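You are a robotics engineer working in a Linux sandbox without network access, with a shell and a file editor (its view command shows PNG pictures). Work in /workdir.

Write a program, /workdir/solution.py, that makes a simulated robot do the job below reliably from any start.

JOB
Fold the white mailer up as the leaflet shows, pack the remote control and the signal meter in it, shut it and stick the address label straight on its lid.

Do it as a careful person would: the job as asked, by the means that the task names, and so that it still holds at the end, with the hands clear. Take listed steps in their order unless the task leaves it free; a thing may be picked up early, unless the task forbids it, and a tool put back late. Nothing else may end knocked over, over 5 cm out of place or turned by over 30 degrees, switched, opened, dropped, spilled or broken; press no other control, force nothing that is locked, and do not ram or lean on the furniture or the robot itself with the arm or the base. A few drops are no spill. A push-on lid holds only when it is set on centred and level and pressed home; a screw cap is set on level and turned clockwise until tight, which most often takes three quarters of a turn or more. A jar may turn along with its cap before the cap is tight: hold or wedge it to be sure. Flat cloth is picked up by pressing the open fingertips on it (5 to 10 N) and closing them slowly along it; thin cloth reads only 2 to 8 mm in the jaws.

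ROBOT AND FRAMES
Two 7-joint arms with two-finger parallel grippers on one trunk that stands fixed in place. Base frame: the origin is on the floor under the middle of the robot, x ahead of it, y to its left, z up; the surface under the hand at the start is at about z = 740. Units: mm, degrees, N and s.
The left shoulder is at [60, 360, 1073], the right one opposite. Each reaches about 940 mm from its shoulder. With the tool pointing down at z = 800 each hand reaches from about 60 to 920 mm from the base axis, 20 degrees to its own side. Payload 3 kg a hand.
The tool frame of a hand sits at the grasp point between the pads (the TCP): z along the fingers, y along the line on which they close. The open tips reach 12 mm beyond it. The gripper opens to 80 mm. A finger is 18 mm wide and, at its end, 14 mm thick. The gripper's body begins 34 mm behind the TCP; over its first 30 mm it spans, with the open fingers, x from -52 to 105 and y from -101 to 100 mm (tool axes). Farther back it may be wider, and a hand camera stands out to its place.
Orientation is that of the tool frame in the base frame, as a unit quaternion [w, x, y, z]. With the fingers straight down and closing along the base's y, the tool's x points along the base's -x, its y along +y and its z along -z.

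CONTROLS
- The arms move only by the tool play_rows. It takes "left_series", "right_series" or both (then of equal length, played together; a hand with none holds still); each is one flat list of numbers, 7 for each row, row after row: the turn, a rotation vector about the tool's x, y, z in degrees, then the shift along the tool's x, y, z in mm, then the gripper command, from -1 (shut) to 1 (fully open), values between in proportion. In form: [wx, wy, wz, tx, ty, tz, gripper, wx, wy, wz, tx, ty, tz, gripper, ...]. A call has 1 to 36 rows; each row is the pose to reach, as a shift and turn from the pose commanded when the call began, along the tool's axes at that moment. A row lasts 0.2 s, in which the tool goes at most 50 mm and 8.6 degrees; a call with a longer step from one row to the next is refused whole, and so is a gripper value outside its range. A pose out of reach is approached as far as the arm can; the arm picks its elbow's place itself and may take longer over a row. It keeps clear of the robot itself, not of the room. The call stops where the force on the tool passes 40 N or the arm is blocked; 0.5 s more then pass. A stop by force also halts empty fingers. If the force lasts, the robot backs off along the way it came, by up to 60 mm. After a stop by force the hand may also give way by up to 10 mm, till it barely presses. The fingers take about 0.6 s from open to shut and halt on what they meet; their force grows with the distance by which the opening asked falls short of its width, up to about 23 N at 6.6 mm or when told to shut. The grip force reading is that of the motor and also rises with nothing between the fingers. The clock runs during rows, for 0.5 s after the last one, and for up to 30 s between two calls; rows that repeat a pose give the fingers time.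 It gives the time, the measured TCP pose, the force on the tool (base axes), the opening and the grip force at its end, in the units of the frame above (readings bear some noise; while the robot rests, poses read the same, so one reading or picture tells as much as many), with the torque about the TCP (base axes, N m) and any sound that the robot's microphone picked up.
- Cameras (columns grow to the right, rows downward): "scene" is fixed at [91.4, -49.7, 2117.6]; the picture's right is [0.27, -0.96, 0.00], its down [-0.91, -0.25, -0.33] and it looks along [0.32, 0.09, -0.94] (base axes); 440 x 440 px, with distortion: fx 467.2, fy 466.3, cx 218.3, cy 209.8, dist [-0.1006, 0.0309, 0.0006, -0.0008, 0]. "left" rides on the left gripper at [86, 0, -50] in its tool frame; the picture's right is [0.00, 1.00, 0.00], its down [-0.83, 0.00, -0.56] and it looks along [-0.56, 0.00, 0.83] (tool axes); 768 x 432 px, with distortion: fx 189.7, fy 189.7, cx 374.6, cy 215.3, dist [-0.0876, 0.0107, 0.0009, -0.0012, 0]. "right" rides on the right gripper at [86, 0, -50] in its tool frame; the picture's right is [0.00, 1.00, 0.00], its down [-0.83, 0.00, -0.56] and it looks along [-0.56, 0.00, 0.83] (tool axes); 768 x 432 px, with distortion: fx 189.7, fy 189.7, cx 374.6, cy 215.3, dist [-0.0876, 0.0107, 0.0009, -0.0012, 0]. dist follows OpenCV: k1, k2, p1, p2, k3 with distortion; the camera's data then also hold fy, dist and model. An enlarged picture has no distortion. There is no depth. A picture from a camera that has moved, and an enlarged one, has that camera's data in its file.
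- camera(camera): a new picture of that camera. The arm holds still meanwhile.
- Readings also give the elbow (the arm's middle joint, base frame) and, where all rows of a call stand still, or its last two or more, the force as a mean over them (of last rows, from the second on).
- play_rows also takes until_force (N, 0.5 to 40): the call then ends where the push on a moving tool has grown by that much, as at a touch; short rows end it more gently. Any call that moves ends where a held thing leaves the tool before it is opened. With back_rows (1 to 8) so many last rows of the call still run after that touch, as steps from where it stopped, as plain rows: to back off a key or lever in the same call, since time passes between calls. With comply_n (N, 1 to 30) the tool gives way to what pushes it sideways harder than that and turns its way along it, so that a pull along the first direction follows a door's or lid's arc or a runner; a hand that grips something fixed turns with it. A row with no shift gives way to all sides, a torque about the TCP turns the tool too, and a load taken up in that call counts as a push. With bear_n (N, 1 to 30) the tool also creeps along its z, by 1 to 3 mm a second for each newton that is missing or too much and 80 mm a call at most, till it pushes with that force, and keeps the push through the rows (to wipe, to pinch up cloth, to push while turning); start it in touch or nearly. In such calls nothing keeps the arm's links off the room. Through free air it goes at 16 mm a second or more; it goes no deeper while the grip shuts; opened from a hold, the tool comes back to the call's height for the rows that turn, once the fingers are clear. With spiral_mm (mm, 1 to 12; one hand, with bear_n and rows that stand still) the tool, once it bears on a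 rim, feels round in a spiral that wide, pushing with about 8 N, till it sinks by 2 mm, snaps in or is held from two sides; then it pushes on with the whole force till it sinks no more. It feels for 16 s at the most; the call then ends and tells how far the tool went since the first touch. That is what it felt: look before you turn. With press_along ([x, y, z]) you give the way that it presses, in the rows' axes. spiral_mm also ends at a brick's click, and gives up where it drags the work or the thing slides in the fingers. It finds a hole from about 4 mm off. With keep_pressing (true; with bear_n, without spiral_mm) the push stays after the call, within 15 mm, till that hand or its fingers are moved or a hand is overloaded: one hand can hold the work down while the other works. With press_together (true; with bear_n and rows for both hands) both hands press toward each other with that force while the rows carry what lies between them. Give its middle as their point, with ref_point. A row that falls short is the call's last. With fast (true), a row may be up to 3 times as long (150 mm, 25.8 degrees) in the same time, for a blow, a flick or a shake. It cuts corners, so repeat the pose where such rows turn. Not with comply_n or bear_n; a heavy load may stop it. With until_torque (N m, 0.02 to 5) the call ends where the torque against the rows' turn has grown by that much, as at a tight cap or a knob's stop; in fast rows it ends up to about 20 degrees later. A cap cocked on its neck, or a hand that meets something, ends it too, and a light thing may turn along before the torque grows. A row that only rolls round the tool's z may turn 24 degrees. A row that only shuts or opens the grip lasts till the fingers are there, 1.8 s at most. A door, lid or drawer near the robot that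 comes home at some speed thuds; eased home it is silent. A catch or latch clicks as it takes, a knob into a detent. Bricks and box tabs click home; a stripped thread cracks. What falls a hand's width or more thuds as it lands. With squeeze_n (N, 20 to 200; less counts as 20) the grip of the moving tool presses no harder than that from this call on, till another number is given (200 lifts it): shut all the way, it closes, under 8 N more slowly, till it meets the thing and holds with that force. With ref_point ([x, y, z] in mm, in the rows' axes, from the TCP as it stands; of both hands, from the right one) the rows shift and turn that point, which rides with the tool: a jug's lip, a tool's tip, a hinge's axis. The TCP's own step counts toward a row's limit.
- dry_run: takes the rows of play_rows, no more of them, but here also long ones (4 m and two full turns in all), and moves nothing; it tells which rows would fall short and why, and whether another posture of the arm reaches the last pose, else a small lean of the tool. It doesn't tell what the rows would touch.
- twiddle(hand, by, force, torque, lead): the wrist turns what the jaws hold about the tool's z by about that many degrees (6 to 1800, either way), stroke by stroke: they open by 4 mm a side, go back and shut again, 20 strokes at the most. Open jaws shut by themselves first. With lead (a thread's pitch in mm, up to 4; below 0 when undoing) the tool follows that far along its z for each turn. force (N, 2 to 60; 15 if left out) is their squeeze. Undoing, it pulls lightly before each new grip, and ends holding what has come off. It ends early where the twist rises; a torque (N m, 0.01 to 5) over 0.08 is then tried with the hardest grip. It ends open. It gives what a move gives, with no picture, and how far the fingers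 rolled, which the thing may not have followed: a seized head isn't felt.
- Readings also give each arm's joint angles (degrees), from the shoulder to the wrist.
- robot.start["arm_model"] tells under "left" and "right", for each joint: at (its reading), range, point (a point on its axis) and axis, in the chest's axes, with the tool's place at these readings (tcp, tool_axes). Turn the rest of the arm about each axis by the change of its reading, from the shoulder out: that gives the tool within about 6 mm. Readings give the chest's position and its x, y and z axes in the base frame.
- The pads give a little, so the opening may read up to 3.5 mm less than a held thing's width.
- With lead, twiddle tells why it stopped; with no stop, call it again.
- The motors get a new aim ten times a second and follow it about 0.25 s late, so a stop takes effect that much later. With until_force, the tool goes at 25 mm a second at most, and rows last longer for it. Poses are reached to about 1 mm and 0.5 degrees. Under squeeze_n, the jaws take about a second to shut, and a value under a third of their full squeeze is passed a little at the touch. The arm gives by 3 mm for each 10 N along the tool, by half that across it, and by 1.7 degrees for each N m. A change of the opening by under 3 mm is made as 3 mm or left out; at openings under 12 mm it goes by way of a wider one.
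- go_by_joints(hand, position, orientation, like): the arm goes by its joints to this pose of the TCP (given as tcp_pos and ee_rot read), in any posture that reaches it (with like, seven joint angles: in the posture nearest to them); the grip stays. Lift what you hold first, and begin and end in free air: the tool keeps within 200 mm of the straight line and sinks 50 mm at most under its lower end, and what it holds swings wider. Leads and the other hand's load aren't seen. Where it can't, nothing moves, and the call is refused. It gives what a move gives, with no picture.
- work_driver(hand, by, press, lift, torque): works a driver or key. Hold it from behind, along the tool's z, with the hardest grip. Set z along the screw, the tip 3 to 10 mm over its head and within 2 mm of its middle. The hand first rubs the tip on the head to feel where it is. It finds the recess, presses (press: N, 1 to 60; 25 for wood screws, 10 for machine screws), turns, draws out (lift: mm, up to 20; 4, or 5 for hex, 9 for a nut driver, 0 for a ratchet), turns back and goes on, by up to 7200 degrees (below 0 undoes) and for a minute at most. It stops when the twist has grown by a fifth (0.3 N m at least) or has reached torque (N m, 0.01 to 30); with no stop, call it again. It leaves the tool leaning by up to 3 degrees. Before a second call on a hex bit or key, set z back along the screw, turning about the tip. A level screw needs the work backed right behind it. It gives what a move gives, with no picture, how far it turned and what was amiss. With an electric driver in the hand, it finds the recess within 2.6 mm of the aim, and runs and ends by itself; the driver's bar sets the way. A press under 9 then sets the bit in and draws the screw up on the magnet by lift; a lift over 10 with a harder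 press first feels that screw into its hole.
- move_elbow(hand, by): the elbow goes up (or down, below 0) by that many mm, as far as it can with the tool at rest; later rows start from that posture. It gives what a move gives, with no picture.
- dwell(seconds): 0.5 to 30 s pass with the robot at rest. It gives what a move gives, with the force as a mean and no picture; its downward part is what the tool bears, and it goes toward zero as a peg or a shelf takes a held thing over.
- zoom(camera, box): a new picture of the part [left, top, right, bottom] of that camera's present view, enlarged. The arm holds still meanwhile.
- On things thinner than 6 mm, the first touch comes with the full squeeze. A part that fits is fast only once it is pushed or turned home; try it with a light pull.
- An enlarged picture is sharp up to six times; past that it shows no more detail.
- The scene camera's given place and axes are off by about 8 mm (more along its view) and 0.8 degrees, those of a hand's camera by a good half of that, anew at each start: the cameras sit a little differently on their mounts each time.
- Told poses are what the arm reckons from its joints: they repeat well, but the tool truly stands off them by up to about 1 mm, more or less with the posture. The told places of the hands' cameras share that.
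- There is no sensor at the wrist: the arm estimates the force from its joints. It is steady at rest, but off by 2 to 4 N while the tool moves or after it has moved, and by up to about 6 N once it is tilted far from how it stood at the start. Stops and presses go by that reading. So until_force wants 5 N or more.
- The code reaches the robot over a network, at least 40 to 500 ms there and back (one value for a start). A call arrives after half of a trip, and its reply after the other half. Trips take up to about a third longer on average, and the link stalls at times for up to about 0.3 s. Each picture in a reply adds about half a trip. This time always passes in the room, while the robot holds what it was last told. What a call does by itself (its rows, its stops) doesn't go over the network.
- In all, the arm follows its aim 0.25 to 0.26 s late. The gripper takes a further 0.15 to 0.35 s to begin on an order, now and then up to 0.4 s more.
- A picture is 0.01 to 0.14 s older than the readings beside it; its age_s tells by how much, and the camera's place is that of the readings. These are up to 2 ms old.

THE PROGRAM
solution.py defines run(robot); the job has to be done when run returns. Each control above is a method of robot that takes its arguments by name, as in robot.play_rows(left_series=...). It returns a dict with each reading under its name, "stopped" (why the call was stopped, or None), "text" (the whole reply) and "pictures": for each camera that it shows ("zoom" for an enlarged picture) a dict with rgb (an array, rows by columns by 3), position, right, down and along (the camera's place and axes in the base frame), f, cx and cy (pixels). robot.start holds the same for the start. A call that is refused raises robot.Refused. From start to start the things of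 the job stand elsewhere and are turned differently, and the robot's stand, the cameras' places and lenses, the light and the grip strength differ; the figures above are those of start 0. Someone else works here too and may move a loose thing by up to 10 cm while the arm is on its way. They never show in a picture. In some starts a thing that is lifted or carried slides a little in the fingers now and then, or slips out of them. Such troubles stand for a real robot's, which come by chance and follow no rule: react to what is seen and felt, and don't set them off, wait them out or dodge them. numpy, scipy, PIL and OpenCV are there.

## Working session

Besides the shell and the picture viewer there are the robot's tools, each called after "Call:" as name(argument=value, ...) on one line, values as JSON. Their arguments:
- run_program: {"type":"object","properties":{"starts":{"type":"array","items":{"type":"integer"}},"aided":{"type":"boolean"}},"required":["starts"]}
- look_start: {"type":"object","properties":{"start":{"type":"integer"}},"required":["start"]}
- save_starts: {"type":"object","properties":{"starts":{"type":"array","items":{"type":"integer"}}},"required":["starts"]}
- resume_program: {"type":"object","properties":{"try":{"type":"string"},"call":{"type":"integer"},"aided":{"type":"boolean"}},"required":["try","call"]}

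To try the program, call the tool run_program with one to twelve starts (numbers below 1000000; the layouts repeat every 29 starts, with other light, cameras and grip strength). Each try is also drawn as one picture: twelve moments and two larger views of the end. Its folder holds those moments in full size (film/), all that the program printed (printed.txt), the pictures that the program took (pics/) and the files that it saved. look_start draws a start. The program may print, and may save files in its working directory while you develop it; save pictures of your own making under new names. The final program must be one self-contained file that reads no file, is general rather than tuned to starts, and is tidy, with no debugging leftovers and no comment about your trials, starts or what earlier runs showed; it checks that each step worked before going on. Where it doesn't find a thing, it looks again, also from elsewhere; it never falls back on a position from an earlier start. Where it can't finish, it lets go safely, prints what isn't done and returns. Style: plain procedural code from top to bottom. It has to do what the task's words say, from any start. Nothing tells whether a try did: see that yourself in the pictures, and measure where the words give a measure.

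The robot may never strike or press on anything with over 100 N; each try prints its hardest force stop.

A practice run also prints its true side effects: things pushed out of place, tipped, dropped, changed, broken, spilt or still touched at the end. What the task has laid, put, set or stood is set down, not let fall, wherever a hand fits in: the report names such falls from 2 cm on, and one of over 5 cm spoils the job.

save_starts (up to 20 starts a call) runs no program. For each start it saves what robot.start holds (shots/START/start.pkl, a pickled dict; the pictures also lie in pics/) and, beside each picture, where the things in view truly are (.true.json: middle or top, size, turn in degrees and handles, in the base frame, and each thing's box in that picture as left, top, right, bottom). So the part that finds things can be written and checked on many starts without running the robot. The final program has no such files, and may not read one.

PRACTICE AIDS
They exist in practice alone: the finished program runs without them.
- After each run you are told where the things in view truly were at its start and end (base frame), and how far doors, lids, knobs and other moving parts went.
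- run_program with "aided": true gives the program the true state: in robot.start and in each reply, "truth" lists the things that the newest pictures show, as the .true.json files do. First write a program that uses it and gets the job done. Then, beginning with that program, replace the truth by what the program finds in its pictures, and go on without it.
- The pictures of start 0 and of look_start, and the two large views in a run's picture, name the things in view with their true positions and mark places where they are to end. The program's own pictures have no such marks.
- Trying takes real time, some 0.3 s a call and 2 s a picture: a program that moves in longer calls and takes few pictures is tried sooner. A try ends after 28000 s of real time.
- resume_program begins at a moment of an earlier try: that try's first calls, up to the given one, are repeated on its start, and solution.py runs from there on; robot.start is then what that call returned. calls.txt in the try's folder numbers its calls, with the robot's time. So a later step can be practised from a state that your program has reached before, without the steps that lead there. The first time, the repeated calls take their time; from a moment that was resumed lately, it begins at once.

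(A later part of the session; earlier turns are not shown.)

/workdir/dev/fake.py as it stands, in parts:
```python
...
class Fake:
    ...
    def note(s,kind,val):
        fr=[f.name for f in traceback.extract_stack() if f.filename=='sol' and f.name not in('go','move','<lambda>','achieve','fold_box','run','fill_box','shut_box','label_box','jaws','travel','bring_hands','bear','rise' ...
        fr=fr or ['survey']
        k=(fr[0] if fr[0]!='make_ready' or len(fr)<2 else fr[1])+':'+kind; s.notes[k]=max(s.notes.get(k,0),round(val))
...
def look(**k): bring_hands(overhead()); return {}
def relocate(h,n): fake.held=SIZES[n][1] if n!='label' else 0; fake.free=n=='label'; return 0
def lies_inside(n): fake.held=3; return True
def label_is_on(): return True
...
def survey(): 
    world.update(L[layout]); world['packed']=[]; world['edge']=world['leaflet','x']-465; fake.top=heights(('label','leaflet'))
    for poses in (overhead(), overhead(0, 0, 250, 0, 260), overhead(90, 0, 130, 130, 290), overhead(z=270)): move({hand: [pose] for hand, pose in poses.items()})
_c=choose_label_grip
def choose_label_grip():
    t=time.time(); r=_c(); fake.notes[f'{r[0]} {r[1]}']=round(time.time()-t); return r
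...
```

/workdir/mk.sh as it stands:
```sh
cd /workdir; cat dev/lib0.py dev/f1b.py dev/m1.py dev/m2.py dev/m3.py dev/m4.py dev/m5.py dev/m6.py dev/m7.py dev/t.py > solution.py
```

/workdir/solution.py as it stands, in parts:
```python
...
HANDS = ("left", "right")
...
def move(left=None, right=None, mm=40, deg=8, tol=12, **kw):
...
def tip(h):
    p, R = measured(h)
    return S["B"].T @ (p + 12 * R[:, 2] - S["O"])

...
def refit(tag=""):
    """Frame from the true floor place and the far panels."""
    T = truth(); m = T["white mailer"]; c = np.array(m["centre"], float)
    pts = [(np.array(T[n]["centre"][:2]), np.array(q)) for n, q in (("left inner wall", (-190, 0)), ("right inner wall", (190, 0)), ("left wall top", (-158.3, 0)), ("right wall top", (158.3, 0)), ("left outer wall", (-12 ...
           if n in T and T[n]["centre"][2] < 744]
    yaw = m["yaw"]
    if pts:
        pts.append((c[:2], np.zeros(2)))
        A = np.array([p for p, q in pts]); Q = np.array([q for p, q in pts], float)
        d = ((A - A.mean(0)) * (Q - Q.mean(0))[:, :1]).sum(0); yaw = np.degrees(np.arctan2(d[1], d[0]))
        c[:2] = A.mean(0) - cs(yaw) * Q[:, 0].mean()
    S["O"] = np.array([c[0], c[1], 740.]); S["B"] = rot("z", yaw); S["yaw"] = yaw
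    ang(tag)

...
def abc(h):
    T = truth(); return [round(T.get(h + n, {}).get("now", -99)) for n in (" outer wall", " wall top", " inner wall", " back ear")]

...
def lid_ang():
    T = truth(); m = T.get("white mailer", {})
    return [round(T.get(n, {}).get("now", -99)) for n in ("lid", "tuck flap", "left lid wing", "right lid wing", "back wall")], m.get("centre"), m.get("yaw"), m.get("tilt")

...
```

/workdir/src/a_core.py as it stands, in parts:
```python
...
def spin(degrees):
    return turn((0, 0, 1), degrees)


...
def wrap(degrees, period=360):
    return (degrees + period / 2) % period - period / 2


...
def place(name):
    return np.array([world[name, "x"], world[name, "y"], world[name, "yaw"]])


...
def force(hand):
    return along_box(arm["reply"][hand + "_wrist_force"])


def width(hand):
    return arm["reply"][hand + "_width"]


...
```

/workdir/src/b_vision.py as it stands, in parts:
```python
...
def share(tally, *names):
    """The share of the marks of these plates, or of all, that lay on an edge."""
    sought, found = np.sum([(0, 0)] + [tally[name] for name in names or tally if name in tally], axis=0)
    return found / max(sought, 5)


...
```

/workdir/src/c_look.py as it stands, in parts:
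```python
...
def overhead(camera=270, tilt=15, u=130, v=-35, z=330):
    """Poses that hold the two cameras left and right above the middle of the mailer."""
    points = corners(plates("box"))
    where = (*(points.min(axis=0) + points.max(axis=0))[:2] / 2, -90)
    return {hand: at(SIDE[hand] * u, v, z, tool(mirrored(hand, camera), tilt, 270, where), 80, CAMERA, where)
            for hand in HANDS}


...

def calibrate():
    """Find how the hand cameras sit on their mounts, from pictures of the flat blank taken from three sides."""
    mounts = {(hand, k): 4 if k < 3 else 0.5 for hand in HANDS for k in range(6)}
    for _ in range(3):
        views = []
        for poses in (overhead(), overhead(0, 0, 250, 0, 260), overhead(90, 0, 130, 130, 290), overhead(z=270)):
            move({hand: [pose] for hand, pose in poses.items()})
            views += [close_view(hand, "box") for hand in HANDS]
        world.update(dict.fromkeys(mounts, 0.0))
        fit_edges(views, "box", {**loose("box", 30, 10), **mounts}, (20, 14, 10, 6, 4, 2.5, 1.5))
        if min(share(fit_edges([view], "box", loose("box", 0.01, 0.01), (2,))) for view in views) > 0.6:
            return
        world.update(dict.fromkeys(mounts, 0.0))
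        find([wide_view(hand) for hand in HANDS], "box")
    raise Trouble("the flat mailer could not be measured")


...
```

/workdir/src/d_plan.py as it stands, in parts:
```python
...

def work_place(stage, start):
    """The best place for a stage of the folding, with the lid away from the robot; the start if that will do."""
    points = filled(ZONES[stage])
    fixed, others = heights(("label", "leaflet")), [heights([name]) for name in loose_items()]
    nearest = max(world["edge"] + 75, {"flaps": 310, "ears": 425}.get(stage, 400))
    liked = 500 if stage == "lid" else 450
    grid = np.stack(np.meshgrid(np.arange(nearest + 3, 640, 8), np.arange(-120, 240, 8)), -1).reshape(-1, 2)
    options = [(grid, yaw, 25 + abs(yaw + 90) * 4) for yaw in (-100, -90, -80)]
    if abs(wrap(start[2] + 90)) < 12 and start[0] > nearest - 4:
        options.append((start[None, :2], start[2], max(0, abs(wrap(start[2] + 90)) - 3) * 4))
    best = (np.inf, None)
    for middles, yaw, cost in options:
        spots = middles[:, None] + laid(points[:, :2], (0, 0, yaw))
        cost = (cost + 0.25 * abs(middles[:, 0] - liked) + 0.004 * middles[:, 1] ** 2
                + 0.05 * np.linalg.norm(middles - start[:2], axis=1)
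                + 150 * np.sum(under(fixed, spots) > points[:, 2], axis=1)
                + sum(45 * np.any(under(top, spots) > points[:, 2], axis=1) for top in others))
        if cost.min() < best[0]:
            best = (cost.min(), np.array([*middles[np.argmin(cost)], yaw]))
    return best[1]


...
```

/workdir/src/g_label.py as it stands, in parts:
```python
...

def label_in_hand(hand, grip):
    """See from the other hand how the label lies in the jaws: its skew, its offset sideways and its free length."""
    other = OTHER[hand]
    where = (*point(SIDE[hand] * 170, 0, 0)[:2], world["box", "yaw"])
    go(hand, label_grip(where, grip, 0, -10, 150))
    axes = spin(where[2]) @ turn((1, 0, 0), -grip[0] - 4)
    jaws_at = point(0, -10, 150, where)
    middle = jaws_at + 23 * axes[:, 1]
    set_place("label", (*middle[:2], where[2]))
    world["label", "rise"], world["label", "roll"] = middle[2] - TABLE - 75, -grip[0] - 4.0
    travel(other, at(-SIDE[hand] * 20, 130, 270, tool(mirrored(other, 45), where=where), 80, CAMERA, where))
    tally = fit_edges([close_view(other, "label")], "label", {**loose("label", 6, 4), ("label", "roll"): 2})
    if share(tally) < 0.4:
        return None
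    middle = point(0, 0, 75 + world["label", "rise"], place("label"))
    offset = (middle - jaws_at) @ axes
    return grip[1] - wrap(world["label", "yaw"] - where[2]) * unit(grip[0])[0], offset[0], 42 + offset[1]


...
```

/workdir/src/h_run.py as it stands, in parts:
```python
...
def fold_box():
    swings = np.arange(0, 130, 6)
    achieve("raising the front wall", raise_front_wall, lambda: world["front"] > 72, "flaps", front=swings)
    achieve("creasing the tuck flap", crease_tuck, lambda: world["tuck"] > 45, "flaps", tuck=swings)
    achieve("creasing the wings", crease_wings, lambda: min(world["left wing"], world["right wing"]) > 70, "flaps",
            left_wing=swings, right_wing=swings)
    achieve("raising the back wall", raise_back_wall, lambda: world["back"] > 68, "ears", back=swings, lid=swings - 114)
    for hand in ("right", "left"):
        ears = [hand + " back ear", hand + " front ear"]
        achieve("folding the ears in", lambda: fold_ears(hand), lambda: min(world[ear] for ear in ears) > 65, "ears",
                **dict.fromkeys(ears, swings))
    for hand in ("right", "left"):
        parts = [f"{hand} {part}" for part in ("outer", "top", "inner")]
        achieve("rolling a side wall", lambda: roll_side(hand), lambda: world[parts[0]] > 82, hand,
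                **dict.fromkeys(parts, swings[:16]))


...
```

```bash
cd /workdir && cat dev/p1.py; cat dev/lib0.py | head -120
```

```text
import sys,time; sys.path.insert(0,'/workdir/dev')
exec(''.join(open('/workdir/src/'+f).read() for f in ('a_core.py','b_vision.py','c_look.py','d_plan.py')))
import pickle
from vis0 import start_truth
np.set_printoptions(precision=0,suppress=True,linewidth=200)
N={'box':'white mailer','remote':'remote control','meter':'signal meter','label':'address label'}
def load(s):
    world.clear(); world.update({(h,k):0. for h in HANDS for k in range(6)}); world.update({p:0. for p in PANELS}); set_place('box',(0,0,0)); world['packed']=[]
    views=[];T={}
    for k in (s,s+29):
        if k>48: continue
        st=pickle.load(open(f'/workdir/shots/{k}/start.pkl','rb')); arm['reply']=st; T.update(start_truth(k))
        for h in HANDS: world.pop((h,'wood'),None); views.append(as_view(h,st['pictures'][h]))
    find_table(views)
    for n,t in N.items():
        t=T[t]; set_place(n,np.r_[np.array(t['centre'][:2])+(4*unit(t['yaw']+90) if n=='box' else 0),t['yaw']])
    e=world['edge']; world['edge']=250; find(views,'leaflet'); world['edge']=e
    return views
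if __name__=='__main__':
  L={}
  for s in range(29):
    load(s); L[s]={k:v for k,v in world.items() if 'lens' not in k}
    print(s,world['edge'],np.array(world['ends'])-world['leaflet','y'],place('leaflet'),world['leaflet','x']-world['edge'])
  pickle.dump(L,open('/workdir/dev/layouts.pkl','wb'))
import numpy as np, cv2, time, pickle
from scipy.spatial.transform import Rotation as Rot
np.set_printoptions(precision=1, suppress=True, linewidth=200)
S = {}
HANDS = ("left", "right")
DOWN = np.array([[-1., 0, 0], [0, 1, 0], [0, 0, -1]])

def rot(axis, deg):
    a = np.array({"x": [1, 0, 0], "y": [0, 1, 0], "z": [0, 0, 1]}[axis] if isinstance(axis, str) else axis, float)
    return Rot.from_rotvec(a / np.linalg.norm(a) * np.radians(deg)).as_matrix()

def measured(h, r=None):
    r = r or S["last"]
    q = r[h + "_ee_rot"]
    return np.array(r[h + "_tcp_pos"], float), Rot.from_quat([q[1], q[2], q[3], q[0]]).as_matrix()

def begin(robot):
    S["robot"] = robot
    S["last"] = robot.start
    S["cmd"] = {h: measured(h) for h in HANDS}
    S["grip"] = {h: robot.start[h + "_width"] for h in HANDS}

def steps(h, way, mm, deg):
    p, R = S["cmd"][h]; g = S["grip"][h]
    out = []
    for w in way:
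        p1, R1 = np.array(w[0], float), w[1]
        g1 = w[2] if len(w) > 2 else g
        rv = Rot.from_matrix(R.T @ R1).as_rotvec()
        n = max(1, int(np.ceil(max(np.linalg.norm(p1 - p) / mm, np.degrees(np.linalg.norm(rv)) / deg))))
        for k in range(1, n + 1):
            out.append((p + (p1 - p) * k / n, R @ Rot.from_rotvec(rv * k / n).as_matrix(), g1))
        p, R, g = p1, R1, g1
    return out

def move(left=None, right=None, mm=40, deg=8, tol=12, **kw):
    rows = {h: steps(h, w, mm, deg) for h, w in (("left", left), ("right", right)) if w is not None}
    n = max(len(v) for v in rows.values())
    for v in rows.values():
        v += [v[-1]] * (n - len(v))
    for i in range(0, n, 36):
        args = {}
        for h, v in rows.items():
            p0, R0 = S["cmd"][h]
            args[h + "_series"] = [float(x) for p, R, g in v[i:i + 36] for x in
                                   (*Rot.from_matrix(R0.T @ R).as_rotvec(degrees=True), *(R0.T @ (p - p0)), np.clip(g / 40 - 1, -1, 1))]
        r = S["last"] = S["robot"].play_rows(**args, **kw)
        for h, v in rows.items():
            p, R, g = v[i:i + 36][-1]
            S["cmd"][h] = measured(h) if r["stopped"] or "bear_n" in kw else (p, R)
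            S["grip"][h] = g
        extra = {k: v for k, v in r.items() if not k.startswith(("left_", "right_", "chest", "left joints", "right joints")) and k not in ("stopped", "text", "clock", "truth", "pictures")}
        extra = {k: v for k, v in extra.items() if not k.startswith("stop")}
        if extra: print("NOTE", str(extra)[:300])
        if r["stopped"]:
            print("STOPPED:", r["stopped"][:70])
            if "until_force" not in kw and "left the tool" not in r["stopped"]: show(); raise SystemExit
            break
        if any(np.linalg.norm(measured(h)[0] - S["cmd"][h][0]) > tol for h in rows):
            show('OFF', q=True); raise SystemExit
    return r

def go(h, *way, **kw):
    return move(**{h: way}, **kw)

def show(tag="", hands=HANDS, q=False):
    r = S["last"]
    for h in hands:
        p, R = measured(h)
        B, O = S.get("B", np.eye(3)), S.get("O", 0)
        print(tag, h[0], "t=%.0f" % r["clock"], "tip", B.T @ (p + 12 * R[:, 2] - O), "err", B.T @ (p - S["cmd"][h][0]), "re %.1f" % np.degrees(Rot.from_matrix(R.T @ S["cmd"][h][1]).magnitude()), "F", B.T @ r[h + "_wrist_force"], "w", r[h + "_width"], np.round(r[h + "_joint angles"]).astype(int) if q else "")

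def truth(r=None):
    return {t["name"].replace("white mailer ", ""): t for t in (r or S["last"]).get("truth", [])}

def angles(r=None):
    return {n: t["now"] for n, t in truth(r).items() if "now" in t}

def frame_from_truth(r=None):
    T = truth(r); m = T["white mailer"]
    c = np.array(m["centre"], float); yaw = m["yaw"]
    for n, ref in (("right inner wall", 0), ("left inner wall", 180), ("tuck flap", 90)):
        if n in T and abs(T[n]["now"]) < 1 and abs(T[n]["centre"][2] - 741) < 2:
            d = np.array(T[n]["centre"]) - c
            yaw = np.degrees(np.arctan2(d[1], d[0])) - ref
            break
    S["O"] = np.array([c[0], c[1], 740.]); S["B"] = rot("z", yaw)
    print("frame", c, yaw)

def W(u, v, z):
    return S["O"] + S["B"] @ np.array([u, v, z], float)

def tool(cam_az, tilt=0, toward=0):
    """Fingers down, camera side at azimuth cam_az; then the tips swung by tilt toward azimuth 'toward'."""
    R = rot("z", cam_az - 180) @ DOWN
    return S["B"] @ rot(rot("z", toward) @ [0, -1, 0], tilt) @ R

def at(u, v, z, R, g=0, pt=(0, 0, 12)):
    return (W(u, v, z) - R @ np.array(pt, float), R, g)

def ang(tag="", cam=None):
    r = S["robot"].camera(camera=cam) if cam else S["last"]
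    T = truth(r)
    m = T.get("white mailer", {})
    print(tag, *[round(x) for x in m.get("centre", [])[:2] + [m.get("yaw", 0)]], m.get("tilt") or "", " ".join("%s=%.0f" % ("".join(w[0] for w in n.split()), t["now"]) for n, t in T.items() if "now" in t and abs(t["now"]) > 1.5))

def tip(h):
    p, R = measured(h)
    return S["B"].T @ (p + 12 * R[:, 2] - S["O"])

def press(h, n, rows=6, **kw):
    p, R = S["cmd"][h]
    return go(h, *[(p, R)] * rows, bear_n=n, keep_pressing=True, **kw)

def liftoff(h, d=25):
    p, R = S["cmd"][h]
    go(h, (p + [0, 0, d], R), (p + [0, 0, d], R), mm=15, tol=99)
    S["cmd"][h] = measured(h)

def Bv(v): return S["B"].T @ np.array(v)
```

```bash
cd /workdir && cat > dev/debug.py <<'EOF'


# ================================================================ development layer
import pickle, sys, time, traceback, base64, zlib
np.set_printoptions(precision=1, suppress=True, linewidth=220)
D = dict(n=0, k=0, truth={}, clock=0, views=[], cpu=0)
LOG = open("log.txt", "w")


def log(*a):
    print("[%d %.0fs]" % (D["n"], D["clock"]), *a, file=LOG, flush=True)


def where_am_i():
    names = [f.name + ":" + str(f.lineno) for f in traceback.extract_stack() if f.name not in (
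        "go", "move", "<lambda>", "achieve", "fold_box", "run", "fill_box", "shut_box", "label_box", "jaws", "travel", "call",
        "where_am_i", "_achieve", "<module>", "_run", "wait", "wrapped") and "solution" in f.filename]
    return ">".join(names[-2:])


class Proxy:
    def __init__(s, r, start):
        s._r, s.start, s.Refused = r, start, r.Refused

    def __getattr__(s, name):
        f = getattr(s._r, name)

        def call(**kw):
            D["n"] += 1
            try:
                r = f(**kw)
            except s.Refused as e:
                log("REFUSED", name, where_am_i(), e)
                raise
            D["clock"] = r.get("clock", D["clock"])
            if name in ("camera", "zoom"):
                for t in r.get("truth", []):
                    D["truth"][t["name"].replace("white mailer ", "")] = dict(t, n=D["n"])
                log(name, where_am_i(), kw)
            else:
                old, arm["reply"] = arm["reply"], r
                hands = [h for h in HANDS if h + "_series" in kw or kw.get("hand") == h] or HANDS
                log(name[:4], where_am_i(), *[f"| {h[0]} {tip(h)} F{force(h)} w{width(h):.1f}" + (
                    " q%s" % np.round(r[h + "_joint angles"]).astype(int) if JOINTS or name != "play_rows" else "") for h in hands],
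                    r.get("heard") or "", ("STOP " + r["stopped"][:90]) if r["stopped"] else "")
                arm["reply"] = old
            return r
        return call


TN = {"front": "front wall", "back": "back wall", "lid": "lid", "tuck": "tuck flap"}
for _s in HANDS:
    TN.update({_s + " wing": _s + " lid wing", _s + " front ear": _s + " front ear", _s + " back ear": _s + " back ear",
               _s + " outer": _s + " outer wall", _s + " top": _s + " wall top", _s + " inner": _s + " inner wall"})
THING = {"box": "white mailer", "remote": "remote control", "meter": "signal meter", "label": "address label"}


def against_truth(name):
    t = D["truth"].get(THING[name])
    if not t or ("box", "x") not in world or (name, "x") not in world:
        return ""
    d = place(name)[:2] - t["centre"][:2]
    d = d @ spin(t["yaw"])[:2, :2]
    return f"{name} err uv{d} yaw {wrap(world[name, 'yaw'] - t['yaw'], 360 if name in ('box', 'label') else 180):.1f} (age {D['n'] - t['n']})"


def short(name):
    return "".join(w[0] for w in name.split()) if " " in name else name


def hinge_report():
    out = []
    for name, true in TN.items():
        t = D["truth"].get(true)
        now = t["now"] if t and D["n"] - t["n"] < 4 else None
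        if abs(world[name]) > 4 or (now and abs(now) > 4):
            out.append(f"{short(name)}={world[name]:.0f}" + ("" if now is None else f"/{now:.0f}"))
    return " ".join(out)


def slim():
    w = dict(world)
    for h in HANDS:
        if (h, "lens") in w:
            w[h, "lens"] = {k: (np.zeros(v.shape, np.uint8) if k == "rgb" else v) for k, v in w[h, "lens"].items() if k != "tones"}
    return w


def traced(name, after):
    plain = globals()[name]

    def wrapped(*a, **kw):
        t = time.process_time()
        r = plain(*a, **kw)
        log("==", name, "cpu %.1f" % (time.process_time() - t), after(r, *a))
        return r
    globals()[name] = wrapped


_as_view = as_view


def as_view(hand, picture):
    view = _as_view(hand, picture)
    if KEEP:
        pickle.dump(dict(view={k: v for k, v in view.items() if k != "tones"}, world=slim() | {(h, "lens"): None for h in HANDS},
                         truth=D["truth"], reply={k: v for k, v in arm["reply"].items() if k.startswith(("left_", "right_"))}),
                    open("v%03d.pkl" % D["n"], "wb"))
    return view


traced("look", lambda r: f"{place('box')} share {share(r):.2f} {against_truth('box')} {hinge_report()}")
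traced("calibrate", lambda r: f"{place('box')} {against_truth('box')} mounts {np.array([[world[h, k] for k in range(6)] for h in HANDS]).ravel()}")
traced("survey", lambda r: f"edge {world['edge']} ends {world['ends']} leaflet {place('leaflet')} " + "; ".join(
    f"{n} {place(n)} {against_truth(n)}" for n in THING))
traced("find", lambda r, v, n, *a: f"{n} {r} {world.get((n, 'score'), 0):.2f} " + (str(place(n)) if r else ""))
traced("relocate", lambda r, h, n: f"{n} moved {r:.1f} {place(n)} {against_truth(n)}")
traced("work_place", lambda r, s, start: f"{s} {start} -> {r}")
traced("choose_label_grip", lambda r: f"{r[:2]}")
traced("label_in_hand", lambda r, *a: f"{r}")
traced("lies_inside", lambda r, *a: f"{r}")
_achieve, _run, _recover = achieve, run, recover


def recover(trouble):
    log("TROUBLE", trouble, "".join(f" {f.name}:{f.lineno}" for f in traceback.extract_tb(trouble.__traceback__)))
    _recover(trouble)


def achieve(what, *a, **kw):
    D["k"] += 1
    if RESUME and D["k"] < RESUME["k"]:
        return
    if RESUME and D["k"] == RESUME["k"]:
        world.clear()
        world.update(RESUME["world"])
        arm.update(RESUME["arm"])
    log("#### step", D["k"], what)
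    pickle.dump(dict(k=D["k"], n=D["n"], world=slim(), arm={k: v for k, v in arm.items() if k != "robot"} | dict(
        reply={k: v for k, v in arm["reply"].items() if k.startswith(("left_", "right_"))}),
        start={k: v for k, v in arm["robot"].start.items() if k not in ("pictures", "truth", "text")}), open("state%02d.pkl" % D["k"], "wb"))
    if D["k"] > STOP:
        raise SystemExit
    _achieve(what, *a, **kw)


def run(robot):
    if RESUME:
        D["n"] = RESUME["n"]
        globals()["survey"] = lambda: None
    try:
        _run(Proxy(robot, dict(RESUME["start"], **{k: v for k, v in robot.start.items() if k != "pictures"}) if RESUME else robot.start))
    except SystemExit:
        pass
    except Exception:
        log(traceback.format_exc())
        print(traceback.format_exc()[-700:])
    log("END cpu", time.process_time())
    print("step", D["k"], "calls", D["n"], "t", D["clock"])
EOF
cat > mk.py <<'EOF'
"""mk.py [final] [stop=K] [resume=RUN:K] [keep=0] [joints=1]"""
import sys,glob,base64,zlib,pickle
o=dict(a.split('=') if '=' in a else (a,1) for a in sys.argv[1:])
s=''.join(open(f).read() for f in sorted(glob.glob('/workdir/src/[a-h]_*.py')))
if 'final' not in o:
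    s+=open('/workdir/dev/debug.py').read()
    s+=f"\nSTOP={o.get('stop',99)}\nKEEP={o.get('keep',1)}\nJOINTS={o.get('joints',0)}\nRESUME=None\n"
    if 'resume' in o:
        r,k=o['resume'].split(':'); d=glob.glob(f'/workdir/runs/{r}*')[0]
        b=open(f'{d}/state{int(k):02d}.pkl','rb').read()
        s+=f"RESUME=pickle.loads(zlib.decompress(base64.b64decode({base64.b64encode(zlib.compress(b))!r})))\n"
        print(d.split('/')[-1],'call',pickle.loads(b)['n'])
    if 'extra' in o: s+=open(o['extra']).read()
open('/workdir/solution.py','w').write(s)
compile(s,'solution.py','exec')
EOF
python - <<'EOF'
import re
p='/workdir/src/c_look.py'; s=open(p).read()
s=s.replace("""        for poses in (overhead(), overhead(0, 0, 250, 0, 260), overhead(90, 0, 130, 130, 290), overhead(z=270)):
            move({hand: [pose] for hand, pose in poses.items()})
""","""        for poses in (overhead(z=270), overhead(0, 0, 250, 0, 260), overhead(90, 0, 130, 130, 290),
                      overhead(0, 0, 220, 60, 330), overhead()):
            move({hand: [pose] for hand, pose in poses.items()})
""")
open(p,'w').write(s)
p='/workdir/dev/fake.py'; s=open(p).read()
s=s.replace("(overhead(), overhead(0, 0, 250, 0, 260), overhead(90, 0, 130, 130, 290), overhead(z=270))","(overhead(z=270), overhead(0, 0, 250, 0, 260), overhead(90, 0, 130, 130, 290),overhead(0, 0, 220, 60, 330), overhead())")
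open(p,'w').write(s)
EOF
python mk.py stop=0; python dev/fake.py 0 13 15 20 22 23 26 | grep -v "^The"; df -h /workdir | tail -1; du -sh runs
```

```text
0 t=819 raise_back_wall:arms=16 survey:arms=12 roll_side:arms=11 roll_side:hitr=1 roll_side:hitl=1 tuck_in:arms=4 right (45, 0, -1)=2 lay_label:arms=36
Not done: folding the mailer, packing it, shutting it, labelling it
13 t=128 park:arms=67 park remote=[380. 472. -38.] park meter=[540. 424.  39.] TROUBLE the blank cannot be taken hold of=1 TROUBLE the mailer could not be brought to a free place=1
15 t=899 park remote=[380. 376. 176.] raise_front_wall:reachl=93 survey:reachl=29 raise_back_wall:arms=16 survey:arms=12 roll_side:arms=11 roll_side:hitr=1 roll_side:hitl=1 tuck_in:arms=3 left (45, 0, -1)=2 lay_label:arms=36
Not done: folding the mailer, packing it, shutting it, labelling it
20 t=108 park:gor=50 park:arms=91 park:reachr=50 park remote=[ 444.  392. -159.] TROUBLE the blank cannot be taken hold of=1 TROUBLE the mailer could not be brought to a free place=1
22 t=870 park meter=[460. 392. -90.] crease_tuck:hitr=1 raise_back_wall:arms=16 survey:arms=12 roll_side:arms=11 roll_side:hitr=1 roll_side:hitl=1 tuck_in:arms=1 right (45, 0, -1)=2 lay_label:arms=36
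Not done: folding the mailer, packing it, shutting it, labelling it
23 t=106 park:gor=63 park:arms=57 park:reachr=63 park meter=[604. 408. 104.] TROUBLE the blank cannot be taken hold of=1 TROUBLE the mailer could not be brought to a free place=1
26 t=922 make_ready:reachl=5 raise_front_wall:arms=16 park meter=[476. 392. -35.] raise_back_wall:arms=16 survey:arms=12 roll_side:arms=11 roll_side:hitr=1 roll_side:hitl=1 pack:reachl=5 survey:reachr=52 left (45, 0, -1)=2 lay_label:arms=36
/dev/vda        252G  2.0G   80G   3% /
352M	runs
```

Call:
run_program(starts=[1,0,13,20], aided=true)

```text
start 1: the program ran to its end; ended at 22 s after 18 calls; force stops 0; side effects: none; picture: runs/076_start1/film.png
truly, at the start (base frame, mm): white mailer middle [376.0, -50.0, 741.0], turned -88.0 degrees; remote control middle [443.0, 286.0, 748.0], turned -112.0 degrees; white mailer inside top [380.0, -50.0, 743.0], turned -88.0 degrees; signal meter middle [667.0, 296.0, 748.0], turned -174.0 degrees; address label middle [560.0, -399.0, 815.0], turned -82.0 degrees; label feeder middle [601.0, -393.0, 777.0], turned -82.0 degrees; white mailer right lid wing middle [540.0, -151.0, 741.0], turned to 0.0 degrees (shut 90.0, open 0.0); white mailer right back ear middle [459.0, -162.0, 741.0], turned to 0.0 degrees (shut 90.0, open 0.0); leaflet middle [790.0, -65.0, 873.0], turned -85.0 degrees; white mailer right inner wall middle [381.0, -240.0, 741.0], turned to -0.0 degrees (shut 90.0, open 0.0); white mailer right wall top middle [380.0, -208.0, 741.0], turned to -0.0 degrees (shut 90.0, open 0.0); white mailer left lid wing middle [534.0, 61.0, 741.0], turned to 0.0 degrees (shut 90.0, open 0.0); white mailer right outer wall middle [380.0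, -175.0, 741.0], turned to -0.0 degrees (shut 90.0, open 0.0); white mailer tuck flap middle [612.0, -43.0, 741.0], turned to -0.0 degrees (shut 90.0, open 0.0); white mailer lid middle [537.0, -45.0, 741.0], turned to -0.0 degrees (shut 90.0, open 0.0); white mailer left back ear middle [453.0, 67.0, 741.0], turned to 0.0 degrees (shut 90.0, open 0.0)
truly, at the end (base frame, mm): white mailer middle [376.0, -50.0, 741.0], turned -88.0 degrees; remote control middle [443.0, 286.0, 748.0], turned -112.0 degrees; white mailer inside top [380.0, -50.0, 743.0], turned -88.0 degrees; signal meter middle [667.0, 296.0, 748.0], turned -174.0 degrees; address label middle [560.0, -399.0, 815.0], turned -82.0 degrees; white mailer right back ear middle [459.0, -162.0, 741.0], turned to 0.0 degrees (shut 90.0, open 0.0); white mailer left back ear middle [453.0, 67.0, 741.0], turned to 0.0 degrees (shut 90.0, open 0.0); white mailer left lid wing middle [534.0, 61.0, 741.0], turned to 0.0 degrees (shut 90.0, open 0.0); white mailer right lid wing middle [540.0, -151.0, 741.0], turned to 0.0 degrees (shut 90.0, open 0.0); white mailer right outer wall middle [380.0, -175.0, 741.0], turned to -0.0 degrees (shut 90.0, open 0.0); white mailer right wall top middle [380.0, -208.0, 741.0], turned to -0.0 degrees (shut 90.0, open 0.0); white mailer left outer wall middle [373.0, 76.0, 741.0], turned to -0.0 degrees (shut 90.0, open 0.0); white mailer right inner wall middle [381.0, -240.0, 741.0], turned to -0.0 degrees (shut 90.0, open 0.0); white mailer left wall top middle [372.0, 109.0, 741.0], turned to -0.0 degrees (shut 90.0, open 0.0); white mailer back wall middle [457.0, -48.0, 741.0], turned to -0.0 degrees (shut 90.0, open 0.0); white mailer lid middle [537.0, -45.0,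 741.0], turned to -0.0 degrees (shut 90.0, open 0.0)
truly, parts that move: white mailer right lid wing turns from 90 (shut) to 0 (open) degrees: 0 at the start, 0 to 0 on the way, 0 at the end; white mailer right back ear turns from 90 (shut) to 0 (open) degrees: 0 at the start, 0 to 0 on the way, 0 at the end; white mailer right inner wall turns from 90 (shut) to 0 (open) degrees: -0 at the start, -0 to -0 on the way, -0 at the end; white mailer right wall top turns from 90 (shut) to 0 (open) degrees: -0 at the start, -0 to -0 on the way, -0 at the end; white mailer left lid wing turns from 90 (shut) to 0 (open) degrees: 0 at the start, 0 to 0 on the way, 0 at the end; white mailer right outer wall turns from 90 (shut) to 0 (open) degrees: -0 at the start, -0 to -0 on the way, -0 at the end; white mailer tuck flap turns from 90 (shut) to 0 (open) degrees: -0 at the start, -0 to -0 on the way, -0 at the end; white mailer lid turns from 90 (shut) to 0 (open) degrees: -0 at the start, -0 to -0 on the way, -0 at the end
step 1 calls 18 t 21.8

start 0: the program ran to its end; ended at 25 s after 18 calls; force stops 0; side effects: none; picture: runs/076_start0/film.png
truly, at the start (base frame, mm): white mailer middle [458.0, -12.0, 741.0], turned -79.0 degrees; remote control middle [485.0, 488.0, 748.0], turned -155.0 degrees; white mailer inside top [462.0, -11.0, 743.0], turned -79.0 degrees; signal meter middle [632.0, 238.0, 748.0], turned -94.0 degrees; address label middle [621.0, -303.0, 815.0], turned -112.0 degrees; white mailer right outer wall middle [482.0, -135.0, 741.0], turned to -0.0 degrees (shut 90.0, open 0.0); white mailer right back ear middle [558.0, -109.0, 741.0], turned to 0.0 degrees (shut 90.0, open 0.0); white mailer left inner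 wall middle [422.0, 175.0, 741.0], turned to -0.0 degrees (shut 90.0, open 0.0); white mailer right wall top middle [489.0, -167.0, 741.0], turned to -0.0 degrees (shut 90.0, open 0.0); white mailer right inner wall middle [495.0, -198.0, 741.0], turned to -0.0 degrees (shut 90.0, open 0.0); white mailer left wall top middle [428.0, 144.0, 741.0], turned to -0.0 degrees (shut 90.0, open 0.0); white mailer right front ear middle [402.0, -140.0, 741.0], turned to -0.0 degrees (shut 90.0, open 0.0); white mailer back wall middle [538.0, 4.0, 741.0], turned to -0.0 degrees (shut 90.0, open 0.0); white mailer right lid wing middle [636.0, -85.0, 741.0], turned to 0.0 degrees (shut 90.0, open 0.0); white mailer left outer wall middle [434.0, 112.0, 741.0], turned to -0.0 degrees (shut 90.0, open 0.0); white mailer left back ear middle [514.0, 116.0, 741.0], turned to 0.0 degrees (shut 90.0, open 0.0)
truly, at the end (base frame, mm): white mailer middle [458.0, -12.0, 741.0], turned -79.0 degrees; remote control middle [485.0, 488.0, 748.0], turned -155.0 degrees; white mailer inside top [462.0, -11.0, 743.0], turned -79.0 degrees; signal meter middle [632.0, 238.0, 748.0], turned -94.0 degrees; address label middle [621.0, -303.0, 815.0], turned -112.0 degrees; white mailer left lid wing middle [596.0, 123.0, 741.0], turned to 0.0 degrees (shut 90.0, open 0.0); white mailer right back ear middle [558.0, -109.0, 741.0], turned to 0.0 degrees (shut 90.0, open 0.0); white mailer left back ear middle [514.0, 116.0, 741.0], turned to 0.0 degrees (shut 90.0, open 0.0); white mailer right wall top middle [489.0, -167.0, 741.0], turned to -0.0 degrees (shut 90.0, open 0.0); white mailer right outer wall middle [482.0, -135.0, 741.0], turned to -0.0 degrees (shut 90.0, open 0.0); white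 mailer right lid wing middle [636.0, -85.0, 741.0], turned to 0.0 degrees (shut 90.0, open 0.0); white mailer right inner wall middle [495.0, -198.0, 741.0], turned to -0.0 degrees (shut 90.0, open 0.0); white mailer lid middle [616.0, 19.0, 741.0], turned to -0.0 degrees (shut 90.0, open 0.0); white mailer back wall middle [538.0, 4.0, 741.0], turned to -0.0 degrees (shut 90.0, open 0.0); white mailer left outer wall middle [434.0, 112.0, 741.0], turned to -0.0 degrees (shut 90.0, open 0.0); white mailer left wall top middle [428.0, 144.0, 741.0], turned to -0.0 degrees (shut 90.0, open 0.0)
truly, parts that move: white mailer right outer wall turns from 90 (shut) to 0 (open) degrees: -0 at the start, -0 to -0 on the way, -0 at the end; white mailer right back ear turns from 90 (shut) to 0 (open) degrees: 0 at the start, 0 to 0 on the way, 0 at the end; white mailer left inner wall turns from 90 (shut) to 0 (open) degrees: -0 at the start, -0 to -0 on the way, -0 at the end; white mailer right wall top turns from 90 (shut) to 0 (open) degrees: -0 at the start, -0 to -0 on the way, -0 at the end; white mailer right inner wall turns from 90 (shut) to 0 (open) degrees: -0 at the start, -0 to -0 on the way, -0 at the end; white mailer left wall top turns from 90 (shut) to 0 (open) degrees: -0 at the start, -0 to -0 on the way, -0 at the end; white mailer right front ear turns from 90 (shut) to 0 (open) degrees: -0 at the start, -0 to -0 on the way, -0 at the end; white mailer back wall turns from 90 (shut) to 0 (open) degrees: -0 at the start, -0 to -0 on the way, -0 at the end
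step 1 calls 18 t 23.9

start 13: the program ran to its end; ended at 28 s after 18 calls; force stops 0; side effects: none; picture: runs/076_start13/film.png
truly, at the start (base frame, mm): white mailer middle [557.0, 57.0, 741.0], turned 117.0 degrees; remote control middle [345.0, 275.0, 748.0], turned -38.0 degrees; white mailer inside top [553.0, 56.0, 743.0], turned 117.0 degrees; signal meter middle [477.0, 367.0, 748.0], turned 39.0 degrees; address label middle [378.0, -200.0, 815.0], turned -105.0 degrees; white mailer right inner wall middle [471.0, 227.0, 741.0], turned to -0.0 degrees (shut 90.0, open 0.0); white mailer right wall top middle [485.0, 199.0, 741.0], turned to -0.0 degrees (shut 90.0, open 0.0); white mailer right front ear middle [576.0, 196.0, 741.0], turned to -0.0 degrees (shut 90.0, open 0.0); white mailer right outer wall middle [500.0, 169.0, 741.0], turned to -0.0 degrees (shut 90.0, open 0.0); label feeder middle [417.0, -210.0, 777.0], turned -105.0 degrees; white mailer lid middle [413.0, -15.0, 741.0], turned to -0.0 degrees (shut 90.0, open 0.0); white mailer tuck flap middle [346.0, -49.0, 741.0], turned to -0.0 degrees (shut 90.0, open 0.0); white mailer left lid wing middle [461.0, -110.0, 741.0], turned to 0.0 degrees (shut 90.0, open 0.0); white mailer back wall middle [484.0, 21.0, 741.0], turned to -0.0 degrees (shut 90.0, open 0.0); white mailer left back ear middle [538.0, -81.0, 741.0], turned to 0.0 degrees (shut 90.0, open 0.0); white mailer right back ear middle [434.0, 124.0, 741.0], turned to 0.0 degrees (shut 90.0, open 0.0)
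truly, at the end (base frame, mm): white mailer middle [557.0, 57.0, 741.0], turned 117.0 degrees; remote control middle [345.0, 275.0, 748.0], turned -38.0 degrees; white mailer inside top [553.0, 56.0, 743.0], turned 117.0 degrees; signal meter middle [477.0, 367.0, 748.0], turned 39.0 degrees; address label middle [378.0, -200.0, 815.0], turned -105.0 degrees; white mailer left back ear middle [538.0, -81.0, 741.0], turned to 0.0 degrees (shut 90.0, open 0.0); white mailer right outer wall middle [500.0, 169.0, 741.0], turned to -0.0 degrees (shut 90.0, open 0.0); white mailer right front ear middle [576.0, 196.0, 741.0], turned to -0.0 degrees (shut 90.0, open 0.0); white mailer right wall top middle [485.0, 199.0, 741.0], turned to -0.0 degrees (shut 90.0, open 0.0); white mailer left lid wing middle [461.0, -110.0, 741.0], turned to 0.0 degrees (shut 90.0, open 0.0); white mailer right inner wall middle [471.0, 227.0, 741.0], turned to -0.0 degrees (shut 90.0, open 0.0); white mailer left outer wall middle [613.0, -55.0, 741.0], turned to -0.0 degrees (shut 90.0, open 0.0); white mailer left wall top middle [628.0, -84.0, 741.0], turned to -0.0 degrees (shut 90.0, open 0.0); white mailer back wall middle [484.0, 21.0, 741.0], turned to -0.0 degrees (shut 90.0, open 0.0); label feeder middle [417.0, -210.0, 777.0], turned -105.0 degrees; white mailer right back ear middle [434.0, 124.0, 741.0], turned to 0.0 degrees (shut 90.0, open 0.0)
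truly, parts that move: white mailer right inner wall turns from 90 (shut) to 0 (open) degrees: -0 at the start, -0 to -0 on the way, -0 at the end; white mailer right wall top turns from 90 (shut) to 0 (open) degrees: -0 at the start, -0 to -0 on the way, -0 at the end; white mailer right front ear turns from 90 (shut) to 0 (open) degrees: -0 at the start, -0 to -0 on the way, -0 at the end; white mailer right outer wall turns from 90 (shut) to 0 (open) degrees: -0 at the start, -0 to -0 on the way, -0 at the end; white mailer lid turns from 90 (shut) to 0 (open) degrees: -0 at the start, -0 to -0 on the way, -0 at the end; white mailer tuck flap turns from 90 (shut) to 0 (open) degrees: -0 at the start, -0 to -0 on the way, -0 at the end; white mailer left lid wing turns from 90 (shut) to 0 (open) degrees: 0 at the start, 0 to 0 on the way, 0 at the end; white mailer back wall turns from 90 (shut) to 0 (open) degrees: -0 at the start, -0 to -0 on the way, -0 at the end
step 1 calls 18 t 26.7

start 20: the program ran to its end; ended at 23 s after 18 calls; force stops 0; side effects: none; picture: runs/076_start20/film.png
truly, at the start (base frame, mm): white mailer middle [468.0, 93.0, 741.0], turned 58.0 degrees; remote control middle [536.0, 320.0, 748.0], turned -159.0 degrees; white mailer inside top [464.0, 95.0, 743.0], turned 58.0 degrees; signal meter middle [608.0, 451.0, 748.0], turned 25.0 degrees; address label middle [558.0, -246.0, 815.0], turned -54.0 degrees; white mailer left front ear middle [473.0, -46.0, 741.0], turned to -0.0 degrees (shut 90.0, open 0.0); white mailer left outer wall middle [400.0, -13.0, 741.0], turned to -0.0 degrees (shut 90.0, open 0.0); white mailer left wall top middle [383.0, -40.0, 741.0], turned to -0.0 degrees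 (shut 90.0, open 0.0); white mailer left inner wall middle [366.0, -67.0, 741.0], turned to -0.0 degrees (shut 90.0, open 0.0); label feeder middle [591.0, -222.0, 777.0], turned -54.0 degrees; white mailer front wall middle [536.0, 50.0, 741.0], turned to 0.0 degrees (shut 90.0, open 0.0); white mailer left back ear middle [339.0, 39.0, 741.0], turned to 0.0 degrees (shut 90.0, open 0.0); white mailer right lid wing middle [389.0, 269.0, 741.0], turned to 0.0 degrees (shut 90.0, open 0.0); white mailer right back ear middle [462.0, 233.0, 741.0], turned to 0.0 degrees (shut 90.0, open 0.0); white mailer back wall middle [399.0, 137.0, 741.0], turned to -0.0 degrees (shut 90.0, open 0.0); white mailer right inner wall middle [570.0, 254.0, 741.0], turned to -0.0 degrees (shut 90.0, open 0.0)
truly, at the end (base frame, mm): white mailer middle [468.0, 93.0, 741.0], turned 58.0 degrees; remote control middle [536.0, 320.0, 748.0], turned -159.0 degrees; white mailer inside top [464.0, 95.0, 743.0], turned 58.0 degrees; signal meter middle [608.0, 451.0, 748.0], turned 25.0 degrees; address label middle [558.0, -246.0, 815.0], turned -54.0 degrees; white mailer right back ear middle [462.0, 233.0, 741.0], turned to 0.0 degrees (shut 90.0, open 0.0); white mailer left front ear middle [473.0, -46.0, 741.0], turned to -0.0 degrees (shut 90.0, open 0.0); white mailer left outer wall middle [400.0, -13.0, 741.0], turned to -0.0 degrees (shut 90.0, open 0.0); white mailer left wall top middle [383.0, -40.0, 741.0], turned to -0.0 degrees (shut 90.0, open 0.0); white mailer right outer wall middle [535.0, 199.0, 741.0], turned to -0.0 degrees (shut 90.0, open 0.0); white mailer right lid wing middle [389.0, 269.0, 741.0], turned to 0.0 degrees (shut 90.0, open 0.0); white mailer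 right wall top middle [553.0, 227.0, 741.0], turned to -0.0 degrees (shut 90.0, open 0.0); white mailer left inner wall middle [366.0, -67.0, 741.0], turned to -0.0 degrees (shut 90.0, open 0.0); white mailer back wall middle [399.0, 137.0, 741.0], turned to -0.0 degrees (shut 90.0, open 0.0); white mailer front wall middle [536.0, 50.0, 741.0], turned to 0.0 degrees (shut 90.0, open 0.0); white mailer right inner wall middle [570.0, 254.0, 741.0], turned to -0.0 degrees (shut 90.0, open 0.0)
truly, parts that move: white mailer left front ear turns from 90 (shut) to 0 (open) degrees: -0 at the start, -0 to -0 on the way, -0 at the end; white mailer left outer wall turns from 90 (shut) to 0 (open) degrees: -0 at the start, -0 to -0 on the way, -0 at the end; white mailer left wall top turns from 90 (shut) to 0 (open) degrees: -0 at the start, -0 to -0 on the way, -0 at the end; white mailer left inner wall turns from 90 (shut) to 0 (open) degrees: -0 at the start, -0 to -0 on the way, -0 at the end; white mailer front wall turns from 90 (shut) to 0 (open) degrees: 0 at the start, 0 to 0 on the way, 0 at the end; white mailer left back ear turns from 90 (shut) to 0 (open) degrees: 0 at the start, 0 to 0 on the way, 0 at the end; white mailer right lid wing turns from 90 (shut) to 0 (open) degrees: 0 at the start, 0 to 0 on the way, 0 at the end; white mailer right back ear turns from 90 (shut) to 0 (open) degrees: 0 at the start, 0 to 0 on the way, 0 at the end
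step 1 calls 18 t 22.5
```

```bash
cd /workdir && grep -h "==" runs/076_*/log.txt | cut -c1-420; grep -h END runs/076_*/log.txt; cat runs/076_start1/log.txt | grep -v == | cut -c1-200; ls runs/076_start1 runs/076_start1/pics; du -sh runs/076_start1
```

```text
[3 1s] == find cpu 0.8 box True 0.83 [460. -12. -80.]
[3 1s] == find cpu 0.7 leaflet True 0.97 [780. 132. -86.]
[3 1s] == find cpu 1.3 label True 1.81 [ 620. -308. -110.]
[3 1s] == find cpu 0.5 remote True 0.73 [492. 488.  20.]
[3 1s] == find cpu 0.5 meter True 0.50 [624. 232. -65.]
[18 24s] == calibrate cpu 1.6 [458.6 -10.6 -79.3] box err uv[-1.3  0.9] yaw -0.3 (age 0) mounts [ 3.9 -1.1  0.2  0.3  0.  -0.1 -0.6  3.9  0.2  0.   0.1  0.1]
[18 24s] == find cpu 0.7 leaflet True 0.99 [776. 132. -86.]
[18 24s] == find cpu 1.3 label True 1.92 [ 620. -304. -110.]
[18 24s] == find cpu 0.5 remote True 0.73 [488. 484.  20.]
[18 24s] == find cpu 0.5 meter True 0.53 [620. 228. -65.]
[18 24s] == survey cpu 8.5 edge 196.0 ends (np.float64(-528.0), np.float64(668.0)) leaflet [776. 132. -86.] box [458.6 -10.6 -79.3] box err uv[-1.3  0.9] yaw -0.3 (age 0); remote [488. 484.  20.] remote err uv[-1.   4.9] yaw -5.0 (age 0); meter [620. 228. -65.] meter err uv[ 10.8 -11.3] yaw 29.0 (age 0); label [ 620. -304. -110.] label err uv[ 1.3 -0.6] yaw 2.0 (age 0)
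[3 2s] == find cpu 0.9 box True 0.73 [376. -56. -90.]
[3 2s] == find cpu 0.7 leaflet True 1.06 [692. -80. -86.]
[3 2s] == find cpu 1.3 label True 1.85 [ 560. -404.  -80.]
[3 2s] == find cpu 0.5 remote True 0.57 [440. 288.  70.]
[3 2s] == find cpu 0.5 meter True 0.47 [640. 284. -90.]
[18 22s] == calibrate cpu 1.6 [376.5 -49.4 -88.3] box err uv[-0.6  0.5] yaw -0.3 (age 0) mounts [-3.9 -5.   9.6 -0.1  0.  -0.1  5.1  8.6 -0.9 -0.1 -0.7  0. ]
[18 22s] == find cpu 0.7 leaflet True 1.11 [692. -76. -86.]
[18 22s] == find cpu 1.3 label True 1.86 [ 560. -396.  -85.]
[18 22s] == find cpu 0.5 remote True 0.63 [444. 288.  70.]
[18 22s] == find cpu 0.5 meter True 0.50 [660. 296.   5.]
[18 22s] == survey cpu 8.5 edge 204.0 ends (np.float64(-624.0), np.float64(568.0)) leaflet [692. -76. -86.] box [376.5 -49.4 -88.3] box err uv[-0.6  0.5] yaw -0.3 (age 0); remote [444. 288.  70.] remote err uv[-2.2  0.2] yaw 2.0 (age 0); meter [660. 296.   5.] meter err uv[ 7.  -0.7] yaw -1.0 (age 0); label [ 560. -396.  -85.] label err uv[-3.   0.4] yaw -3.0 (age 0)
[3 2s] == find cpu 0.9 box True 0.79 [556.  52. 115.]
[3 2s] == find cpu 0.7 leaflet True 1.03 [728.  68. -88.]
[3 2s] == find cpu 1.3 label True 1.78 [ 380. -200. -105.]
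[3 2s] == find cpu 0.5 remote True 0.69 [340. 280. -40.]
[3 2s] == find cpu 0.5 meter True 0.53 [472. 372.  40.]
[18 27s] == calibrate cpu 1.7 [556.8  57.4 116.6] box err uv[0.5 0. ] yaw -0.4 (age 0) mounts [-4.2 -4.5  2.6 -0.  -0.4  0.3  2.6  3.6 -0.4 -0.1 -0.1  0. ]
[18 27s] == find cpu 0.7 leaflet True 1.04 [728.  72. -90.]
[18 27s] == find cpu 1.2 label True 1.80 [ 380. -200. -105.]
[18 27s] == find cpu 0.5 remote True 0.71 [348. 276. -40.]
[18 27s] == find cpu 0.5 meter True 0.56 [480. 368.  40.]
[18 27s] == survey cpu 8.5 edge 204.0 ends (np.float64(-576.0), np.float64(616.0)) leaflet [728.  72. -90.] box [556.8  57.4 116.6] box err uv[0.5 0. ] yaw -0.4 (age 0); remote [348. 276. -40.] remote err uv[1.7 2.6] yaw -2.0 (age 0); meter [480. 368.  40.] meter err uv[ 3.  -1.1] yaw 1.0 (age 0); label [ 380. -200. -105.] label err uv[-0.5  1.9] yaw 0.0 (age 0)
[3 2s] == find cpu 0.9 box True 0.81 [468.  92.  55.]
[3 2s] == find cpu 0.7 leaflet True 0.96 [716.  32. -92.]
[3 2s] == find cpu 1.3 label True 1.81 [ 556. -248.  -55.]
[3 2s] == find cpu 0.5 remote True 0.77 [540. 320.  20.]
[3 2s] == find cpu 0.5 meter True 0.47 [632. 452.  65.]
[18 22s] == calibrate cpu 1.7 [466.8  93.   57.5] box err uv[-0.7  1. ] yaw -0.5 (age 0) mounts [ 1.4 -2.6  4.9 -0.1  0.2  0.2  2.7 -2.   1.8 -0.4 -0.5  0.1]
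[18 22s] == find cpu 0.7 leaflet True 1.03 [708.  32. -90.]
[18 22s] == find cpu 1.3 label True 1.88 [ 556. -248.  -55.]
[18 22s] == find cpu 0.5 remote True 0.79 [536. 316.  20.]
[18 22s] == find cpu 0.5 meter True 0.49 [628. 448.  75.]
[18 22s] == survey cpu 8.6 edge 196.0 ends (np.float64(-528.0), np.float64(664.0)) leaflet [708.  32. -90.] box [466.8  93.   57.5] box err uv[-0.7  1. ] yaw -0.5 (age 0); remote [536. 316.  20.] remote err uv[1.4 3.7] yaw -1.0 (age 0); meter [628. 448.  75.] meter err uv[ 16.9 -11.2] yaw 50.0 (age 0); label [ 556. -248.  -55.] label err uv[ 0.4 -2.8] yaw -1.0 (age 0)
[18 24s] END cpu 8.94995263
[18 22s] END cpu 9.009274965
[18 27s] END cpu 9.013919799
[18 22s] END cpu 9.085334399
[1 2s] play survey:681 | l [507.3 229.4 318.1] F[ 0.1 -1.3  1.8] w80.0 | r [ 506.3 -169.5  318.4] F[-0.4 -0.6  0. ] w80.0  
[2 2s] camera survey:682>wide_view:322 {'camera': 'left'}
[3 2s] camera survey:682>wide_view:322 {'camera': 'right'}
[4 8s] play survey:688>calibrate:665 | l [-131.1  107.9  187.9] F[-0.3 -0.3  1.9] w80.0 | r [130.6 107.5 187.5] F[-0.5 -0.6 -0.3] w80.0  
[5 8s] zoom calibrate:666>close_view:588 {'camera': 'left', 'box': [104, 0, 464, 306]}
[6 8s] zoom calibrate:666>close_view:588 {'camera': 'right', 'box': [284, 0, 641, 307]}
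[7 12s] play survey:688>calibrate:665 | l [-163.8   75.5  197.6] F[-1.1  0.9  1.5] w80.0 | r [164.6  76.2 197.9] F[-1.8 -1.4 -0.3] w80.0  
[8 12s] zoom calibrate:666>close_view:588 {'camera': 'left', 'box': [237, 96, 504, 332]}
[9 12s] zoom calibrate:666>close_view:588 {'camera': 'right', 'box': [245, 98, 512, 333]}
[10 15s] play survey:688>calibrate:665 | l [-129.4  119.8  227.9] F[0.  0.  1.7] w80.0 | r [130.4 119.  228. ] F[ 0.2 -1.2 -0.2] w80.0  
[11 15s] zoom calibrate:666>close_view:588 {'camera': 'left', 'box': [304, 20, 577, 280]}
[12 15s] zoom calibrate:666>close_view:588 {'camera': 'right', 'box': [167, 20, 443, 281]}
[13 19s] play survey:688>calibrate:665 | l [-133.6  135.8  267.9] F[ 0.4 -0.1  1.5] w80.0 | r [134.4 136.  268.2] F[-0.3 -1.5 -0.9] w80.0  
[14 19s] zoom calibrate:666>close_view:588 {'camera': 'left', 'box': [224, 75, 456, 296]}
[15 19s] zoom calibrate:666>close_view:588 {'camera': 'right', 'box': [292, 77, 523, 297]}
[16 22s] play survey:688>calibrate:665 | l [-129.3  107.8  248. ] F[ 0.5 -0.1  1. ] w80.0 | r [130.6 107.9 248.2] F[-1.1 -0.5 -1. ] w80.0  
[17 22s] zoom calibrate:666>close_view:588 {'camera': 'left', 'box': [153, 29, 449, 283]}
[18 22s] zoom calibrate:666>close_view:588 {'camera': 'right', 'box': [301, 30, 595, 283]}
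[18 22s] #### step 1 raising the front wall
[18 22s] END cpu 9.009274965
runs/076_start1:
calls.txt
film
film.png
log.txt
pics
printed.txt
solution.py
state01.pkl
v002.pkl
v003.pkl
v005.pkl
v006.pkl
v008.pkl
v009.pkl
v011.pkl
v012.pkl
v014.pkl
v015.pkl
v017.pkl
v018.pkl

runs/076_start1/pics:
000_left.json
000_left.png
000_right.json
000_right.png
000_scene.json
000_scene.png
002_left.json
002_left.png
003_right.json
003_right.png
006_zoom.json
006_zoom.png
007_zoom.json
007_zoom.png
009_zoom.json
009_zoom.png
010_zoom.json
010_zoom.png
013_zoom.json
013_zoom.png
014_zoom.json
014_zoom.png
016_zoom.json
016_zoom.png
017_zoom.json
017_zoom.png
020_zoom.json
020_zoom.png
021_zoom.json
021_zoom.png
23M	runs/076_start1
```

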